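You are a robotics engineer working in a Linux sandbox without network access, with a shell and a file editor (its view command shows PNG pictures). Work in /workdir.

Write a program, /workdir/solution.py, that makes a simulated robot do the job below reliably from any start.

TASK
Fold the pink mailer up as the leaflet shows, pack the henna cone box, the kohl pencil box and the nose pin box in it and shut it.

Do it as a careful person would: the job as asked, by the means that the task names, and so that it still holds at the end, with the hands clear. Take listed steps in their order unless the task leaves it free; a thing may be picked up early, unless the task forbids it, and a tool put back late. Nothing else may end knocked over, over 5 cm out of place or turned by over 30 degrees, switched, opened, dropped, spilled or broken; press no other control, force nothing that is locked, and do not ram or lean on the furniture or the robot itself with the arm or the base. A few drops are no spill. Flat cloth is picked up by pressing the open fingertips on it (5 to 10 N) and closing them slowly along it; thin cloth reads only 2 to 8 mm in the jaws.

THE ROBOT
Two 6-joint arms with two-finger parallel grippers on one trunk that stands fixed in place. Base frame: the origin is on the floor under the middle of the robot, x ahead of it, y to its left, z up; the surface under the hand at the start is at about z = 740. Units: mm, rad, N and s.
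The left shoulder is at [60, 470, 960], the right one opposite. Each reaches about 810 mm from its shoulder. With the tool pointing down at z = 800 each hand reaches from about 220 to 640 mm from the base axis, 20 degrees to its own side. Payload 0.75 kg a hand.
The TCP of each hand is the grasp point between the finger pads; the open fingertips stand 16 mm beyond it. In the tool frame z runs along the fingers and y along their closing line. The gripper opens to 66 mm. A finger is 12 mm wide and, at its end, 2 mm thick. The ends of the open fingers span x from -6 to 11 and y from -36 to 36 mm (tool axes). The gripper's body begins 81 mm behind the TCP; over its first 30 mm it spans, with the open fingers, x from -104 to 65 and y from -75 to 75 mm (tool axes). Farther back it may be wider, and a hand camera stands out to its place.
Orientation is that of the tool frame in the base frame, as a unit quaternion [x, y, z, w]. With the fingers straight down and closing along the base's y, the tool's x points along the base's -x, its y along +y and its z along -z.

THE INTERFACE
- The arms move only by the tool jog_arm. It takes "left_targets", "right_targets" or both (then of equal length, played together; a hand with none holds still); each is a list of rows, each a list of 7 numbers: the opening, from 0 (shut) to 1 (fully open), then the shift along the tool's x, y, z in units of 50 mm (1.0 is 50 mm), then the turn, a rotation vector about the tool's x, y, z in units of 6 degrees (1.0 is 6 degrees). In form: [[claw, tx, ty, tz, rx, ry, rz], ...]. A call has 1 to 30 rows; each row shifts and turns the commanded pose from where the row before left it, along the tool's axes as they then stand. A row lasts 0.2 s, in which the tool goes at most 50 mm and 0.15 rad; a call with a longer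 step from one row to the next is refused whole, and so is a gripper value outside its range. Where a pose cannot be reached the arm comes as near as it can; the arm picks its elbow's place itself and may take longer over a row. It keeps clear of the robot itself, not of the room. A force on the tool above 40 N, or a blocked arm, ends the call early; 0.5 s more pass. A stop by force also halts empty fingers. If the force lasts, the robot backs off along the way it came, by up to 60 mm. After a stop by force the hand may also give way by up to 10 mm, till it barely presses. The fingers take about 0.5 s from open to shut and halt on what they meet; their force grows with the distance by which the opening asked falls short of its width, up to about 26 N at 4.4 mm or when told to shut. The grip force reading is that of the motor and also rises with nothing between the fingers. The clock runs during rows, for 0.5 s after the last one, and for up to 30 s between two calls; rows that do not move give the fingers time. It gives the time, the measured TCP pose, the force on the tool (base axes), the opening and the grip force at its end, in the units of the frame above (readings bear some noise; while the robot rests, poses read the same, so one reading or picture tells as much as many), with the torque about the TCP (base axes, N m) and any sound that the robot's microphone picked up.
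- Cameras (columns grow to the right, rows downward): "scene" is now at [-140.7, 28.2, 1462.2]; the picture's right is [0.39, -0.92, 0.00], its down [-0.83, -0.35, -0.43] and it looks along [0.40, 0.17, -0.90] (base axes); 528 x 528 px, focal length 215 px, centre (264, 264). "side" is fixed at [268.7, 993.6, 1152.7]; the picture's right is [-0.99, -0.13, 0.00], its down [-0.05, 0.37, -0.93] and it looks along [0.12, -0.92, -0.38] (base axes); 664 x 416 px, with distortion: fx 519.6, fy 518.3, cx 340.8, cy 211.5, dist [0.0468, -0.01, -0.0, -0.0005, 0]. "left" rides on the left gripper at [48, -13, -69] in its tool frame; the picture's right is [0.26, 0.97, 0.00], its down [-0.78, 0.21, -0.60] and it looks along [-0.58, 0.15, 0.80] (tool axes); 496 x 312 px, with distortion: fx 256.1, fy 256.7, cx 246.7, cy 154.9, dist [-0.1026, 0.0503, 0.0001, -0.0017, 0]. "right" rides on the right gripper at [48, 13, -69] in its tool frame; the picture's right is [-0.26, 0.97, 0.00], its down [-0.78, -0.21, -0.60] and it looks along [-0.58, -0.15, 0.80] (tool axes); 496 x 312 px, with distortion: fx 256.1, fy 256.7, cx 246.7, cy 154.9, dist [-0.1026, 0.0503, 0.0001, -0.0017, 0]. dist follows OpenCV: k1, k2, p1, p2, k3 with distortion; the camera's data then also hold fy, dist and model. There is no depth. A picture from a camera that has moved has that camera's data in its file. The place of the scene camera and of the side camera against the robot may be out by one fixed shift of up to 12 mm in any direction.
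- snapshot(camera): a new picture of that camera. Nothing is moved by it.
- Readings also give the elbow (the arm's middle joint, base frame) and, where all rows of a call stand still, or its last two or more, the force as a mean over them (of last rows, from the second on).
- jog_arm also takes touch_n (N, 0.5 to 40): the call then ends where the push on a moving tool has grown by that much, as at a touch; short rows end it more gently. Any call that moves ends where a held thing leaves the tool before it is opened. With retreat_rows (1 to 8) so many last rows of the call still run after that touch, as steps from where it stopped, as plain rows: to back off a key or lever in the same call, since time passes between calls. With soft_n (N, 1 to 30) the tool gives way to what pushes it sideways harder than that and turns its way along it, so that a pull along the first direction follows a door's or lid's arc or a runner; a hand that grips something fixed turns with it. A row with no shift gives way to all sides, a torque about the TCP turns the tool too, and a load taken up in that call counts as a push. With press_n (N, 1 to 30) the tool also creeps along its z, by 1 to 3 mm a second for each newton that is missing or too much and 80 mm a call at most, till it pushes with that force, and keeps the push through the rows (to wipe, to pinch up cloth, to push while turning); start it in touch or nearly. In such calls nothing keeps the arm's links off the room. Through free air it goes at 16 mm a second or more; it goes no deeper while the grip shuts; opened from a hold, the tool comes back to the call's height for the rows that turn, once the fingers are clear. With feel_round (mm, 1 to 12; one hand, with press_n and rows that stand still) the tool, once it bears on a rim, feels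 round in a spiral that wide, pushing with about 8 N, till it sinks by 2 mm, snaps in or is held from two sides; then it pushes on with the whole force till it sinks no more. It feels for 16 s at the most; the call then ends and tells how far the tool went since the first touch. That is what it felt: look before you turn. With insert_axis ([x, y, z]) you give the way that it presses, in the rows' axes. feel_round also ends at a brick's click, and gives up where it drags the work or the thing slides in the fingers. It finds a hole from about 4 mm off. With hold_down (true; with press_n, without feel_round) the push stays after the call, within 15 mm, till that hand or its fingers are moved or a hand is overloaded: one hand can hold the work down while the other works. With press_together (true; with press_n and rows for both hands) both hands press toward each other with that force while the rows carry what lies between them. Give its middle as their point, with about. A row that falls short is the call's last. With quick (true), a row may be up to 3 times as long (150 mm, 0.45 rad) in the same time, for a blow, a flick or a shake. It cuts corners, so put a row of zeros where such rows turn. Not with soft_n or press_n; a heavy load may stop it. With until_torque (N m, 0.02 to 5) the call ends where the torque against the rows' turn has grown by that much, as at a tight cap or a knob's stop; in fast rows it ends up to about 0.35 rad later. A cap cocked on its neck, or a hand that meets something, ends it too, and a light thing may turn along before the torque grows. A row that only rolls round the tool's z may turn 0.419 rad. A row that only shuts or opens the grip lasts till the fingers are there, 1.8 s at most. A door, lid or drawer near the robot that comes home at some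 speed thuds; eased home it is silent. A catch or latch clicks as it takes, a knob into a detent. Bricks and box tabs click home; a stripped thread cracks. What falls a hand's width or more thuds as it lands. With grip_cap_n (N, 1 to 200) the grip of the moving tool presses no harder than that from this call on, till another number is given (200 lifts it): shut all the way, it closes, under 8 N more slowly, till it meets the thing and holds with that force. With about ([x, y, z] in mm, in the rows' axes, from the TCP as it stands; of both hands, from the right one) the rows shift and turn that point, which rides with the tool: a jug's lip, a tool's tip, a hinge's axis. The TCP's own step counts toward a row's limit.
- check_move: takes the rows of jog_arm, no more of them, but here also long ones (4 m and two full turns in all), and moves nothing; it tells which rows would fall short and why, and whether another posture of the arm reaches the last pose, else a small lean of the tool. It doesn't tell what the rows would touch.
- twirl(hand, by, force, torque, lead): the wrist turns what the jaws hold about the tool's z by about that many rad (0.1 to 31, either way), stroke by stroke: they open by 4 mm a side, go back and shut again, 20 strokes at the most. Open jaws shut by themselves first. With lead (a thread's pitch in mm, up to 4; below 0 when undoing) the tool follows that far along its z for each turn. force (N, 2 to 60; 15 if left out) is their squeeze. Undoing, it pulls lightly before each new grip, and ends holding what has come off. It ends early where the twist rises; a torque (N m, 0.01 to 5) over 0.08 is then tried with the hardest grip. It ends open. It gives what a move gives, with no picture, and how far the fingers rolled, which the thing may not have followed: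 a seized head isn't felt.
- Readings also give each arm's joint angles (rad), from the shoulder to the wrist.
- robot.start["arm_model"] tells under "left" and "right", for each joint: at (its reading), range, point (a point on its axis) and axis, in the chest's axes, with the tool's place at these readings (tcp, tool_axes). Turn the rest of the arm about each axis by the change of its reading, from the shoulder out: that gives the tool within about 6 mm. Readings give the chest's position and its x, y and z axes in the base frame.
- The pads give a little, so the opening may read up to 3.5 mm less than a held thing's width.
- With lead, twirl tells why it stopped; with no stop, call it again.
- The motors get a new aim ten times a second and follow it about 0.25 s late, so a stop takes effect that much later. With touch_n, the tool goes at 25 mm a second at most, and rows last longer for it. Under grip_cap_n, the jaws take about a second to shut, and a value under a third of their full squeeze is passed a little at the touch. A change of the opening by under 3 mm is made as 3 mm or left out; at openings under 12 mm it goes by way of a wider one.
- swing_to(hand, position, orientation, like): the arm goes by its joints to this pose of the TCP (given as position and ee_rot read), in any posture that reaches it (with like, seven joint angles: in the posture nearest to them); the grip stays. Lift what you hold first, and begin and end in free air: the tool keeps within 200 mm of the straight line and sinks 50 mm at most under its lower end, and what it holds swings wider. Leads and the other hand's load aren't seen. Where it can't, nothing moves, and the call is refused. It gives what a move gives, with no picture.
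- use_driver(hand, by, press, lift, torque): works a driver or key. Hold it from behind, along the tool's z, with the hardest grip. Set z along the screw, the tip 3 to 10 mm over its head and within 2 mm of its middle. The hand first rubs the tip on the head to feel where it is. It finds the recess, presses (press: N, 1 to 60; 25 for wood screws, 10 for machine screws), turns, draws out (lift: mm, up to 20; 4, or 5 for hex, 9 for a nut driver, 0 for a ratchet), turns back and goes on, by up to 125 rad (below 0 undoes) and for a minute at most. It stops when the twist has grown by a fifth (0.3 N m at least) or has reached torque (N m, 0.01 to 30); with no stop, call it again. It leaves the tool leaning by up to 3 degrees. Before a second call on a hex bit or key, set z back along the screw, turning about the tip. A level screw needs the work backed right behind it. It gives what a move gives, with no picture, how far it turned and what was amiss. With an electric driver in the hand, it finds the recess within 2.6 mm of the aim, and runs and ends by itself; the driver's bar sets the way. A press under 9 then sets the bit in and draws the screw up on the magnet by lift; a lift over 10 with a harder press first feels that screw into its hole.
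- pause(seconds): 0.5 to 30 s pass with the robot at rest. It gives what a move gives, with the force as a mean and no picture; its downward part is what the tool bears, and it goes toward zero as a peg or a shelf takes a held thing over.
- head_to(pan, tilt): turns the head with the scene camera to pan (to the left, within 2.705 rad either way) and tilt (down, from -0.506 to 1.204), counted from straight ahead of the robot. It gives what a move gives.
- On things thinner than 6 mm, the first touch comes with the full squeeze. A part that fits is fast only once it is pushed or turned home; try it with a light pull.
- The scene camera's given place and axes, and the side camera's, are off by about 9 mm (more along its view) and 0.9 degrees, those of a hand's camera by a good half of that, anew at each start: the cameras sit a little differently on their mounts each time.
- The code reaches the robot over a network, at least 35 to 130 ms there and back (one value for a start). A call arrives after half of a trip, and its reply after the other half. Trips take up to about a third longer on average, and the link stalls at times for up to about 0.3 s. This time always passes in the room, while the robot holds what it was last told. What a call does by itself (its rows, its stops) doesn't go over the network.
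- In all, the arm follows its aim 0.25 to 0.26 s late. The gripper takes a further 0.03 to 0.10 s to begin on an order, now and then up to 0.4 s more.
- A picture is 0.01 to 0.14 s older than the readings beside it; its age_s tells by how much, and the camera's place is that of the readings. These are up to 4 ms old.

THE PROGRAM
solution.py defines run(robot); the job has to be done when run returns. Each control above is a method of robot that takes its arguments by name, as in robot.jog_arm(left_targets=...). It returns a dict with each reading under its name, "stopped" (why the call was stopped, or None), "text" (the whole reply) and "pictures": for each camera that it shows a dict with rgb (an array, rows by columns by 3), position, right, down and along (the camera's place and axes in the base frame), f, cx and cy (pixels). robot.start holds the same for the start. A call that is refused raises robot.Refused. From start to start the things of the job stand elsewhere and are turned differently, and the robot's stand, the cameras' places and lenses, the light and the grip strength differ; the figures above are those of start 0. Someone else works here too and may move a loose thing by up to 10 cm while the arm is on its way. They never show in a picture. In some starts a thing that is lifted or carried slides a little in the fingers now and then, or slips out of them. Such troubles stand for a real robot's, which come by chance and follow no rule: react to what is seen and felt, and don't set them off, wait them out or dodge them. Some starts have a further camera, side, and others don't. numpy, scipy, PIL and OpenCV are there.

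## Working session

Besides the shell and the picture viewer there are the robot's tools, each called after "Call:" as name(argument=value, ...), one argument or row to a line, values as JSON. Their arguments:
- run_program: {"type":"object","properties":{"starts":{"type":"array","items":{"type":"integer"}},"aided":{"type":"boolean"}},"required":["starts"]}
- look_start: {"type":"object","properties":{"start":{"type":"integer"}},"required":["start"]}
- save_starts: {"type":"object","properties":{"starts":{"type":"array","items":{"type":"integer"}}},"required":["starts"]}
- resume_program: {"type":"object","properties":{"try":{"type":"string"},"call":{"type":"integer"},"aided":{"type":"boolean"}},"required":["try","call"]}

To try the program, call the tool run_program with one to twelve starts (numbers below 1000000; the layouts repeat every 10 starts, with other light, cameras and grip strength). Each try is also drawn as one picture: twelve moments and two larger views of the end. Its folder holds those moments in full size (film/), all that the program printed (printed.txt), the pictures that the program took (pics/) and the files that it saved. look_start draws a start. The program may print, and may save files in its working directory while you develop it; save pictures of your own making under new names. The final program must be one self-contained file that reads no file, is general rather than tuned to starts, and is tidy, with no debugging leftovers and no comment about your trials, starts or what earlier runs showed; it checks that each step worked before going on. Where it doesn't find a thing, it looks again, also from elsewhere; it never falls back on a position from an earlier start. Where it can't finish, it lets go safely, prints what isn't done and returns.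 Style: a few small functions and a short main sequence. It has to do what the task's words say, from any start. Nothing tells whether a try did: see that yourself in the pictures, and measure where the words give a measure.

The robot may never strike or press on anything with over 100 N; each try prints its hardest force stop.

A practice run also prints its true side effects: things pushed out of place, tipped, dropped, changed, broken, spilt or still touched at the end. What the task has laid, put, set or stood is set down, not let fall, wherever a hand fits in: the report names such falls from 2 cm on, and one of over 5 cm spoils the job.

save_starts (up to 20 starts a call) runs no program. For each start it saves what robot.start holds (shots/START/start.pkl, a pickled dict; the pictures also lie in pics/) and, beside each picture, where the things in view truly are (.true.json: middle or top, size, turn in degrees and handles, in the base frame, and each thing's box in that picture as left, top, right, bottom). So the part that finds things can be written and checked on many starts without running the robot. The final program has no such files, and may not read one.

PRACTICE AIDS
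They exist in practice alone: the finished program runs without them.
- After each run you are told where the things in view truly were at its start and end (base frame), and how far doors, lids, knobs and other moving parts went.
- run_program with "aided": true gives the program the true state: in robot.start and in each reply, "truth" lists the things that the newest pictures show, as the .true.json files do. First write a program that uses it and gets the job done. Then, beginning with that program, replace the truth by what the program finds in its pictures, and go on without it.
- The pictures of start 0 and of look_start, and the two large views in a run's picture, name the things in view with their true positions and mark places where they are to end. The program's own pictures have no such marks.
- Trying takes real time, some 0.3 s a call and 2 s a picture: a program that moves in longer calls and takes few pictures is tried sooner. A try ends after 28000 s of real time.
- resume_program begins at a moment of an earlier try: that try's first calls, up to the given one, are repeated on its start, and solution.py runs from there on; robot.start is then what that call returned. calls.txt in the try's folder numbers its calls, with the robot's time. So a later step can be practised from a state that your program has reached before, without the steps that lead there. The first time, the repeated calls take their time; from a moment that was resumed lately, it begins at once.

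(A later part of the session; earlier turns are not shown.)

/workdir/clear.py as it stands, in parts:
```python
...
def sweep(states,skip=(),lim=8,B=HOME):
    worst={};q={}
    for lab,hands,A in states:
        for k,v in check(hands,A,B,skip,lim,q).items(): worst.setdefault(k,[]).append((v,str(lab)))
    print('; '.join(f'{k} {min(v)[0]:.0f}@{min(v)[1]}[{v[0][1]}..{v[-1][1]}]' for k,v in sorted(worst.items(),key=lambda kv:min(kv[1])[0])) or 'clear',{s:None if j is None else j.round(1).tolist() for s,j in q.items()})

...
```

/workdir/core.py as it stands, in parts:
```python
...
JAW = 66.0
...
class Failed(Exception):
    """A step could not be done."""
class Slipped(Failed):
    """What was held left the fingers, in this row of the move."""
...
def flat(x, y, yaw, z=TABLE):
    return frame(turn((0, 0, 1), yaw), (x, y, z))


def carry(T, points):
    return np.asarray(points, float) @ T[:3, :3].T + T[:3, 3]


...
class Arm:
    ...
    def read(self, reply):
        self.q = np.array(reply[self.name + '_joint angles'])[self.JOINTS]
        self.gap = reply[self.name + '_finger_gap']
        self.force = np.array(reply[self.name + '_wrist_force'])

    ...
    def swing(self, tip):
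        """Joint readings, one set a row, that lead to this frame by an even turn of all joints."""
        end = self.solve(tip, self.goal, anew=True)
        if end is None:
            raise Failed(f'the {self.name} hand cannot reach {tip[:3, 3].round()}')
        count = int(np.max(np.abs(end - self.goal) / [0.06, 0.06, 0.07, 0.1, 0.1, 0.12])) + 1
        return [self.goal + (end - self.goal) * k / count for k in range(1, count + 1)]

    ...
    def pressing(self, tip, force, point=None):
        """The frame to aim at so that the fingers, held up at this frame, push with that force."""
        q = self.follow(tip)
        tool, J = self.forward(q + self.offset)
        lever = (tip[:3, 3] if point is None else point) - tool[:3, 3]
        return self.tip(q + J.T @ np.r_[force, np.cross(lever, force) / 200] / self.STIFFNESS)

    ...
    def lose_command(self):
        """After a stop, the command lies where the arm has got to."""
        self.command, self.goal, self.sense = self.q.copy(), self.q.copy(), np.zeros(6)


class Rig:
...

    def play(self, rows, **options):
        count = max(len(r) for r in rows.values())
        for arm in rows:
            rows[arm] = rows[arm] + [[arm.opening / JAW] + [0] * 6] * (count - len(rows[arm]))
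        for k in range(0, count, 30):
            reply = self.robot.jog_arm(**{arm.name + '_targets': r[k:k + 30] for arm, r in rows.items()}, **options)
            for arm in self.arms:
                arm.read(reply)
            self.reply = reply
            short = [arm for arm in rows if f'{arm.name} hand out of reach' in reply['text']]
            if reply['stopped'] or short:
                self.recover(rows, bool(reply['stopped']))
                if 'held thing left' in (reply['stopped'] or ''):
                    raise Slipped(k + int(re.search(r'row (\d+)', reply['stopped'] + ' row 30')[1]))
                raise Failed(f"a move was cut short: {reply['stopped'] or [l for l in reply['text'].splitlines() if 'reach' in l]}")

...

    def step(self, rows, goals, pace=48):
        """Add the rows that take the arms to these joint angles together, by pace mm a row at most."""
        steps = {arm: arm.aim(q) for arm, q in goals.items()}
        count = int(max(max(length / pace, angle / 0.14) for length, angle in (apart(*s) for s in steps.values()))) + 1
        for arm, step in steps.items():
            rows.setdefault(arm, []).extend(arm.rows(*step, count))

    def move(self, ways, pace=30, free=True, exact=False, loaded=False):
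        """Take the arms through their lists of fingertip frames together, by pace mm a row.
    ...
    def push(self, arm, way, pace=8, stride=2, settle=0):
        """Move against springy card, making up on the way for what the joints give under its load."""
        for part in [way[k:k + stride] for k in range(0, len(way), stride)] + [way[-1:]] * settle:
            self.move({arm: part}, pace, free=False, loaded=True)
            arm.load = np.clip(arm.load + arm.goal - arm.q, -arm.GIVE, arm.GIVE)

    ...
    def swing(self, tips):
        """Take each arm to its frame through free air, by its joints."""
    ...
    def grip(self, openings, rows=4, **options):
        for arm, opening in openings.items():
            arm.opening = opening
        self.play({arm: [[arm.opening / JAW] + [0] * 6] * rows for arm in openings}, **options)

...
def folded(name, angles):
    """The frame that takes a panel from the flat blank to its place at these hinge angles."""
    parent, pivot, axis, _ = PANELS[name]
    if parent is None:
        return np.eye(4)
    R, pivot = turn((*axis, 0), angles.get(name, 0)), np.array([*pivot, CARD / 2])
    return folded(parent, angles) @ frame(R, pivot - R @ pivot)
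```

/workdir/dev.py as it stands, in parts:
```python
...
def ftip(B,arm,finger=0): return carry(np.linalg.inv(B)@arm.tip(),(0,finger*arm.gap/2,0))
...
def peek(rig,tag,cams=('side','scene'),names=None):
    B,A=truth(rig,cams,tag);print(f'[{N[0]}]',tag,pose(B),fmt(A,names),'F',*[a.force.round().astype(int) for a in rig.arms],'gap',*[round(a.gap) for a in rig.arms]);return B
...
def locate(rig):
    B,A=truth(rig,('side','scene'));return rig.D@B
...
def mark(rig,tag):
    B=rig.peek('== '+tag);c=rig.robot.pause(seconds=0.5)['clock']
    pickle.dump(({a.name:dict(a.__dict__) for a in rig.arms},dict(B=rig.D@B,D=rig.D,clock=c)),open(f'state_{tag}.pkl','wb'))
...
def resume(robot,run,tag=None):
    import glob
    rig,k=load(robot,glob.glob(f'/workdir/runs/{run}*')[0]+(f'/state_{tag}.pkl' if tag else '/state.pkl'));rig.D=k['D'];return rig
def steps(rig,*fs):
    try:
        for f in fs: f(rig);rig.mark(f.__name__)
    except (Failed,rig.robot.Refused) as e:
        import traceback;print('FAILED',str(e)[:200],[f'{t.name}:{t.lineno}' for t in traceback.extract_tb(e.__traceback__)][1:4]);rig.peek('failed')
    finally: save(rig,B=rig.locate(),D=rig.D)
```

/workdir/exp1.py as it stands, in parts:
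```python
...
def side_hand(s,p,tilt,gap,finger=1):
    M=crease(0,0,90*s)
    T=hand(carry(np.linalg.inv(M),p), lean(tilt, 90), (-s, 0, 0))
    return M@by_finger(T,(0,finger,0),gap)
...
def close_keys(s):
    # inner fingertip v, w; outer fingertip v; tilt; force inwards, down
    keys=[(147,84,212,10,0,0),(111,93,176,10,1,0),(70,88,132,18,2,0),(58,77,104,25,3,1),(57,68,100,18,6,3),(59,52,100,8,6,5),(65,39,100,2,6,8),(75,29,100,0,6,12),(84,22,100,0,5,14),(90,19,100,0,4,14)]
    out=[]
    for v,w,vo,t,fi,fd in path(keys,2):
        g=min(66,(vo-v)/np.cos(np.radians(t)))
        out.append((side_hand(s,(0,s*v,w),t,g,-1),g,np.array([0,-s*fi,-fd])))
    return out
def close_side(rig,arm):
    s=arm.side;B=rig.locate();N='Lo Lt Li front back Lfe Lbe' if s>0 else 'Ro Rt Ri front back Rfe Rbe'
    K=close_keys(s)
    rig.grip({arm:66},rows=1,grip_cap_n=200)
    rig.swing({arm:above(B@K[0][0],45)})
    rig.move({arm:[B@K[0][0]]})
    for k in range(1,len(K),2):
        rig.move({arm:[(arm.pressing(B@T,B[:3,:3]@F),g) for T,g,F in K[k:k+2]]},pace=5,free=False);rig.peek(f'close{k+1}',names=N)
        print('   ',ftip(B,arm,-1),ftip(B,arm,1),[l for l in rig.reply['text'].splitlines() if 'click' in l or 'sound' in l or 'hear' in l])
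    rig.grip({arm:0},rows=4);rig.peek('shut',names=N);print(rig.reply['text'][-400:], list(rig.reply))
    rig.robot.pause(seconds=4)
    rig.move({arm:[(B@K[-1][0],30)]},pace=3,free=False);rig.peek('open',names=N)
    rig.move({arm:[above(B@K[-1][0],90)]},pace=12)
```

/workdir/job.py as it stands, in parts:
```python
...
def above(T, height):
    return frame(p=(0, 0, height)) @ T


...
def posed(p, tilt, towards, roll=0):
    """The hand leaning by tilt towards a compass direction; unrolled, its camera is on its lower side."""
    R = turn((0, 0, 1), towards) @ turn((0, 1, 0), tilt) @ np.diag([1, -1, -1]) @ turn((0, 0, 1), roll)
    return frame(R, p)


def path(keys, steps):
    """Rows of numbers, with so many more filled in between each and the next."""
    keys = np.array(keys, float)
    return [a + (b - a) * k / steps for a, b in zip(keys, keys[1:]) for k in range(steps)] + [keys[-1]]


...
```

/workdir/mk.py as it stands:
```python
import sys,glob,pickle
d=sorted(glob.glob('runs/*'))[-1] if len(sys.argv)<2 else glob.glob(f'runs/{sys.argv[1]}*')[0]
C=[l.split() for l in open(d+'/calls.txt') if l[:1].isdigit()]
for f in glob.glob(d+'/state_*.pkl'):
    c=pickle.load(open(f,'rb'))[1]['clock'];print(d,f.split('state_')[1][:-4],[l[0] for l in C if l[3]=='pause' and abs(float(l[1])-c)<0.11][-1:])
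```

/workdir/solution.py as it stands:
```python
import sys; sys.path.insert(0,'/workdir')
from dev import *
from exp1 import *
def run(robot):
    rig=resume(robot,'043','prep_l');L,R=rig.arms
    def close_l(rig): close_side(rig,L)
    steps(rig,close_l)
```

```bash
cd /workdir && python - <<'E'
s=open('exp1.py').read()
s=s.replace("rig.move({arm:[(arm.pressing(B@T,B[:3,:3]@F),g) for T,g,F in K[k:k+2]]},pace=5,free=False);","rig.push(arm,[(B@T,g) for T,g,F in K[k:k+2]],pace=5,stride=1);")
s+='''
def nudge_front(rig,arm):
    B=rig.locate()
    at=lambda a:B@posed(carry(folded('front',{'front':a}),(-56.5-48,60,-1)),10,90,90)
    rig.grip({arm:0},rows=1)
    rig.swing({arm:above(at(60),80)})
    rig.move({arm:[at(60)]})
    rig.push(arm,[at(a) for a in (75,85,93)],pace=5,settle=1);rig.peek('nudged',names='front Lfe')
    rig.robot.pause(seconds=4)
    rig.move({arm:[at(65),above(at(60),80)]},pace=8,free=False)
'''
open('exp1.py','w').write(s)
E
cat > t8.py <<'E'
from clear import *
from exp1 import *
B=flat(370,15,0)
A={'front':78,**{(w+' ear',t):88 for w in ('front','back') for t in (1,-1)},('outer',1):48,('inner',1):67}
P={-1:(B@posed((40,-40,3),25,-60,180),66)}
SK=('tip','fin+/table','fin-/table','fin+/base','fin-/base','Rfin+/back','Rfin-/back')
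for roll,az,t in ((90,90,10),(-90,90,10),(0,180,10),(180,180,10)):
  at=lambda a:B@posed(carry(folded('front',{'front':a}),(-56.5-48,60,-1)),t,az,roll)
  sweep([(a,{1:(at(a),0),**P},{**A,'front':max(78,a)}) for a in (60,75,93)],skip=SK,B=B,lim=14)
E
python t8.py
```

```text
Lfin+/front 0@75[60..93]; Lfin-/front 0@75[60..93]; Rfin-/Rfe 9@93[93..93] {1: [1.0, 0.5, 1.7, 0.1, 0.8, -2.3], -1: [0.7, 0.9, 1.1, 0.5, 1.0, 1.5]}
Lfin+/front 0@60[60..93]; Lfin-/front 0@75[60..93]; Rfin-/Rfe 9@93[93..93] {1: [0.9, 0.5, 1.7, 0.1, 0.8, 0.8], -1: [0.7, 0.9, 1.1, 0.5, 1.0, 1.5]}
Lfin+/front 0@75[60..93]; Lfin-/front 0@75[60..93]; Rfin-/Rfe 9@93[93..93] {1: [1.1, 0.6, 1.6, -0.2, 0.9, 1.2], -1: [0.7, 0.9, 1.1, 0.5, 1.0, 1.5]}
Lfin+/front 1@93[60..93]; Lfin-/front 1@93[60..93]; Rfin-/Rfe 9@93[93..93] {1: [1.1, 0.6, 1.7, -0.2, 0.8, -1.9], -1: [0.7, 0.9, 1.1, 0.5, 1.0, 1.5]}
```

```bash
cd /workdir && sed -i 's/(-56.5-48,60,-1)),10,90,90)/(-56.5-48,60,-1)),25,180,0)/' exp1.py && sed -i 's/    steps(rig,close_l)/    def nudged(rig): nudge_front(rig,L)\n    steps(rig,nudged,close_l)/' solution.py && sed -i 's/for roll,az,t in .*/for roll,az,t in ((0,180,25),):/' t8.py && python t8.py
```

```text
Lfin+/front 0@75[60..93]; Lfin-/front 0@75[60..93]; Rfin-/Rfe 9@93[93..93] {1: [1.2, 0.5, 1.8, -0.6, 0.8, 1.6], -1: [0.7, 0.9, 1.1, 0.5, 1.0, 1.5]}
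```

Call:
resume_program(
  try="043_start16",
  call=333,
  aided=true,
)

```text
start 16: the program ran to its end; ended at 621 s after 78 calls; force stops 0; side effects: none; picture: runs/046_start16/film.png
truly, at the start (base frame, mm): pink mailer middle [330.0, 42.0, 741.0], turned -94.0 degrees; henna cone box middle [614.0, 385.0, 749.0], turned -178.0 degrees; pink mailer inside top [334.0, 42.0, 743.0], turned -94.0 degrees; kohl pencil box middle [559.0, -178.0, 748.0], turned -93.0 degrees; nose pin box middle [668.0, -114.0, 749.0], turned 90.0 degrees; pink mailer left outer wall middle [339.0, 172.0, 741.0], turned to -0.0 degrees (shut 90.0, open 0.0); pink mailer left wall top middle [341.0, 207.0, 741.0], turned to 0.0 degrees (shut 90.0, open 0.0); pink mailer left front ear middle [252.0, 168.0, 741.0], turned to -0.0 degrees (shut 90.0, open 0.0); pink mailer left inner wall middle [343.0, 241.0, 741.0], turned to 0.0 degrees (shut 90.0, open 0.0); pink mailer left back ear middle [424.0, 157.0, 741.0], turned to 0.0 degrees (shut 90.0, open 0.0); pink mailer front wall middle [243.0, 48.0, 741.0], turned to -0.0 degrees (shut 90.0, open 0.0); pink mailer right outer wall middle [322.0, -87.0, 741.0], turned to -0.0 degrees (shut 90.0, open 0.0); pink mailer right front ear middle [236.0, -72.0, 741.0], turned to -0.0 degrees (shut 90.0, open 0.0); pink mailer right wall top middle [320.0, -122.0, 741.0], turned to 0.0 degrees (shut 90.0, open 0.0); pink mailer right inner wall middle [317.0, -156.0, 741.0], turned to 0.0 degrees (shut 90.0, open 0.0); pink mailer back wall middle [418.0, 37.0, 741.0], turned to -0.0 degrees (shut 90.0, open 0.0)
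truly, at the end (base frame, mm): pink mailer middle [362.0, 16.0, 742.0], turned -93.0 degrees; henna cone box middle [614.0, 385.0, 749.0], turned -178.0 degrees; pink mailer inside top [366.0, 16.0, 743.0], turned -93.0 degrees; kohl pencil box middle [272.0, -388.0, 748.0], turned 90.0 degrees; nose pin box middle [668.0, -114.0, 749.0], turned 90.0 degrees; pink mailer right back ear middle [444.0, -82.0, 767.0], turned to 90.4 degrees (shut 90.0, open 0.0); pink mailer back wall middle [450.0, 12.0, 742.0], turned to 0.0 degrees (shut 90.0, open 0.0); pink mailer left inner wall middle [368.0, 126.0, 807.0], turned to 78.6 degrees (shut 90.0, open 0.0); pink mailer left wall top middle [369.0, 155.0, 794.0], turned to 32.0 degrees (shut 90.0, open 0.0); pink mailer right outer wall middle [356.0, -113.0, 742.0], turned to 0.6 degrees (shut 90.0, open 0.0); pink mailer right front ear middle [322.0, -79.0, 774.0], turned to 83.8 degrees (shut 90.0, open 0.0); pink mailer left front ear middle [332.0, 116.0, 774.0], turned to 83.0 degrees (shut 90.0, open 0.0); pink mailer left outer wall middle [368.0, 135.0, 766.0], turned to 51.1 degrees (shut 90.0, open 0.0); pink mailer front wall middle [302.0, 19.0, 773.0], turned to 83.1 degrees (shut 90.0, open 0.0); pink mailer right wall top middle [355.0, -148.0, 742.0], turned to 0.0 degrees (shut 90.0, open 0.0); pink mailer left back ear middle [453.0, 107.0, 767.0], turned to 89.3 degrees (shut 90.0, open 0.0)
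truly, parts that move: pink mailer left outer wall turns from 90 (shut) to 0 (open) degrees: -0 at the start, -0 to 90.5 on the way, 51.1 at the end; pink mailer left wall top turns from 90 (shut) to 0 (open) degrees: 0 at the start, 0 to 57.9 on the way, 32 at the end; pink mailer left front ear turns from 90 (shut) to 0 (open) degrees: -0 at the start, -0 to 90.1 on the way, 83 at the end; pink mailer left inner wall turns from 90 (shut) to 0 (open) degrees: 0 at the start, 0 to 135.7 on the way, 78.6 at the end; pink mailer left back ear turns from 90 (shut) to 0 (open) degrees: 0 at the start, 0 to 89.3 on the way, 89.3 at the end; pink mailer front wall turns from 90 (shut) to 0 (open) degrees: -0 at the start, -0 to 92.4 on the way, 83.1 at the end; pink mailer right outer wall turns from 90 (shut) to 0 (open) degrees: -0 at the start, -0 to 0.6 on the way, 0.6 at the end; pink mailer right front ear turns from 90 (shut) to 0 (open) degrees: -0 at the start, -0 to 84 on the way, 83.8 at the end
.8] Li=79 Lt=3 Lo=75 back=-0 Lfe=87 Lbe=89 front=83 F [-1  3  2] [ 1  0 24] gap 66 66
    [ 0.3 69.1 90.3] [  0.3 131.4  69.5] []
[5] close6 [364.5  16.   -3.7] Li=86 Lt=4 Lo=85 Lfe=88 back=-0 Lbe=89 front=82 F [0 0 3] [ 1  0 24] gap 51 66
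    [ 1.5 58.4 77.3] [  1.5 104.3  55.8] []
[6] close8 [364.6  16.1  -3.8] Lt=5 Li=94 Lo=90 Lfe=89 back=-0 Lbe=89 front=82 F [-4  4  2] [ 1  1 23] gap 45 66
    [-2.  56.7 67.1] [-1.8 99.5 53.2] []
[7] close10 [364.6  16.   -3.8] Li=112 Lt=7 Lo=90 Lfe=90 back=-0 Lbe=89 front=82 F [-3  5  2] [ 1  2 24] gap 42 66
    [ 0.7 59.1 52.4] [  0.5 100.9  46.4] []
[8] close12 [364.6  16.   -3.8] Li=131 Lt=7 Lo=89 Lfe=89 back=-0 Lbe=89 front=82 F [-3  4  2] [ 1  1 25] gap 35 66
    [-1.2 64.3 38. ] [-1.  99.6 37. ] []
slip 6
slip 3
[9] close14 [365.   16.7  -4.2] Li=132 Lo=90 Lt=23 Lfe=90 back=-0 Lbe=89 front=83 F [-2  4  0] [ 4  3 -2] gap 25 66
    [ 3.9 74.4 31. ] [ 4.  99.6 30.9] []
slip 2
slip 2
[10] close16 [364.   15.2  -3.6] Li=124 Lo=90 Lt=48 Lfe=90 back=0 Lbe=89 front=83 F [ 4 -3  5] [-2 -1  0] gap 14 66
    [ 1.7 83.8 25.1] [ 1.8 98.1 25. ] []
[11] close18 [363.6  16.   -3.8] Li=122 Lo=90 Lt=56 Lfe=90 back=-0 Lbe=89 front=83 F [ 1 -3  6] [-2 -1 -1] gap 10 66
    [ 1.1 89.  20.3] [ 1.1 99.2 20.3] []
[12] shut [363.6  16.   -3.8] Lo=90 Li=122 Lt=58 Lfe=90 back=-0 Lbe=89 front=83 F [ 1 -2  6] [-2 -2  0] gap 8 66
-1.49, -0.29]
right_wrist_torque: [0.08, -0.02, -0.09]
right_finger_gap: 66.0
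right_grip_force: 0.2
right_joint angles: [0.747, 0.894, 0.0, 1.239, 0.527, 0.929, 1.564]
right_elbow: [259.2, -286.0, 1101.8]
left joints allow a turn about the tool's z of: [3.84, -2.094]
chest position: [-0.1, 0.2, 960.0]
chest axes: [[1.0, 0.0, 0.0001], [0.0, 1.0, 0.0], [-0.0001, 0.0, 1.0]]
head pan, tilt: [0.0, 1.0] ['stopped', 'text', 'clock', 'left_position', 'left_ee_rot', 'left_wrist_force', 'left_mean force', 'left_wrist_torque', 'left_finger_gap', 'left_grip_force', 'left_joint angles', 'left_elbow', 'right_position', 'right_ee_rot', 'right_wrist_force', 'right_mean force', 'right_wrist_torque', 'right_finger_gap', 'right_grip_force', 'right_joint angles', 'right_elbow', "left joints allow a turn about the tool's z of", 'chest position', 'chest axes', 'head pan, tilt', 'truth', 'pictures']
[13] open [362.6  27.8  -4.9] Li=112 Lo=89 Lt=44 Lfe=89 back=-0 Lbe=89 front=83 F [-1  1  0] [-2 -2 -1] gap 30 66
[14] == close_l [362.5  16.4  -2.7] Rbe=90 Li=79 Lt=32 Ro=1 Rfe=84 Lfe=83 Lo=51 front=83 Lbe=89 F [ 0  0 -4] [-2 -1  1] gap 30 66
```

```bash
cd /workdir && python mk.py && python - <<'E'
s=open('core.py').read()
a=s.index("    def play(self, rows, **options):");b=s.index("    def step(self, rows, goals")
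s=s[:a]+'''    def jog(self, rows, **options):
        self.reply = self.robot.jog_arm(**{arm.name + '_targets': r for arm, r in rows.items()}, **options)
        for arm in self.arms:
            arm.read(self.reply)
        self.heard += ' '.join(line for line in self.reply['text'].splitlines() if 'click' in line)
        return self.reply['stopped']

    def play(self, rows, **options):
        count = max(len(r) for r in rows.values())
        for arm in rows:
            rows[arm] = rows[arm] + [[arm.opening / JAW] + [0] * 6] * (count - len(rows[arm]))
        for k in range(0, count, 30):
            stopped = self.jog({arm: r[k:k + 30] for arm, r in rows.items()}, **options)
            short = [arm for arm in rows if f'{arm.name} hand out of reach' in self.reply['text']]
            for arm in rows if short else ():
                arm.lose_command()
            if stopped:
                self.recover({arm: arm.goal for arm in self.arms if arm not in rows})
            if 'held thing left' in (stopped or ''):
                raise Slipped(k + int(re.search(r'row (\\d+)', stopped + ' row 30')[1]))
            if stopped or short:
                raise Failed(f"a move was cut short: {stopped or 'out of reach'}")

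    def recover(self, goals):
        """A stop leaves both commands where the arms are; a hand that was at rest takes up its own again."""
        for attempt in range(4):
            rows = {}
            for arm in self.arms:
                arm.lose_command()
            if not goals or attempt == 3:
                return
            self.step(rows, goals, pace=8)
            if not self.jog(rows):
                return

'''+s[b:]
open('core.py','w').write(s)
s=open('exp1.py').read()
a=s.index("    rig.grip({arm:0},rows=4);rig.peek('shut'")
b=s.index("def nudge_front")
s=s[:a]+'''    rig.mark('pinched')
def seat(rig,arm):
    s=arm.side;B=rig.locate();N='Lo Lt Li front back Lfe Lbe' if s>0 else 'Ro Rt Ri front back Rfe Rbe'
    rig.grip({arm:0},rows=4,grip_cap_n=12);rig.peek('shut',names=N)
    for f in (12,18,24,30,34):
        h=ftip(B,arm)[2]
        rig.move({arm:[arm.pressing(B@side_hand(s,(0,s*95,h),0,0),(0,0,-f))]},pace=3,free=False);rig.peek(f'press{f}',names=N);print('   ',ftip(B,arm),rig.heard)
        if rig.heard or ftip(B,arm)[2]<14: break
    rig.move({arm:[(B@side_hand(s,(0,s*95,ftip(B,arm)[2]),0,0),24)]},pace=3,free=False);rig.peek('open',names=N)
    rig.move({arm:[B@side_hand(s,(0,s*95,110),0,0)]},pace=12)

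'''+s[b:]
s=s.replace("(75,29,100,0,6,12),(84,22,100,0,5,14),(90,19,100,0,4,14)]","(75,33,100,0,6,12),(89,31,100,0,5,14)]").replace("rig.peek(f'close{k+1}',names=N)","rig.peek(f'close{k+1}',names=N) if k>10 else 0")
s=s.replace("        print('   ',ftip(B,arm,-1),ftip(B,arm,1),[l for l in rig.reply['text'].splitlines() if 'click' in l or 'sound' in l or 'hear' in l])\n","")
open('exp1.py','w').write(s)
E
cat > solution.py <<'E'
import sys; sys.path.insert(0,'/workdir')
from dev import *
from exp1 import *
def run(robot):
    rig=resume(robot,'046','nudged');L,R=rig.arms
    def close_l(rig): close_side(rig,L);seat(rig,L)
    steps(rig,close_l)
E
```

```text
runs/046_start16 close_l ['409']
runs/046_start16 nudged ['348']
```

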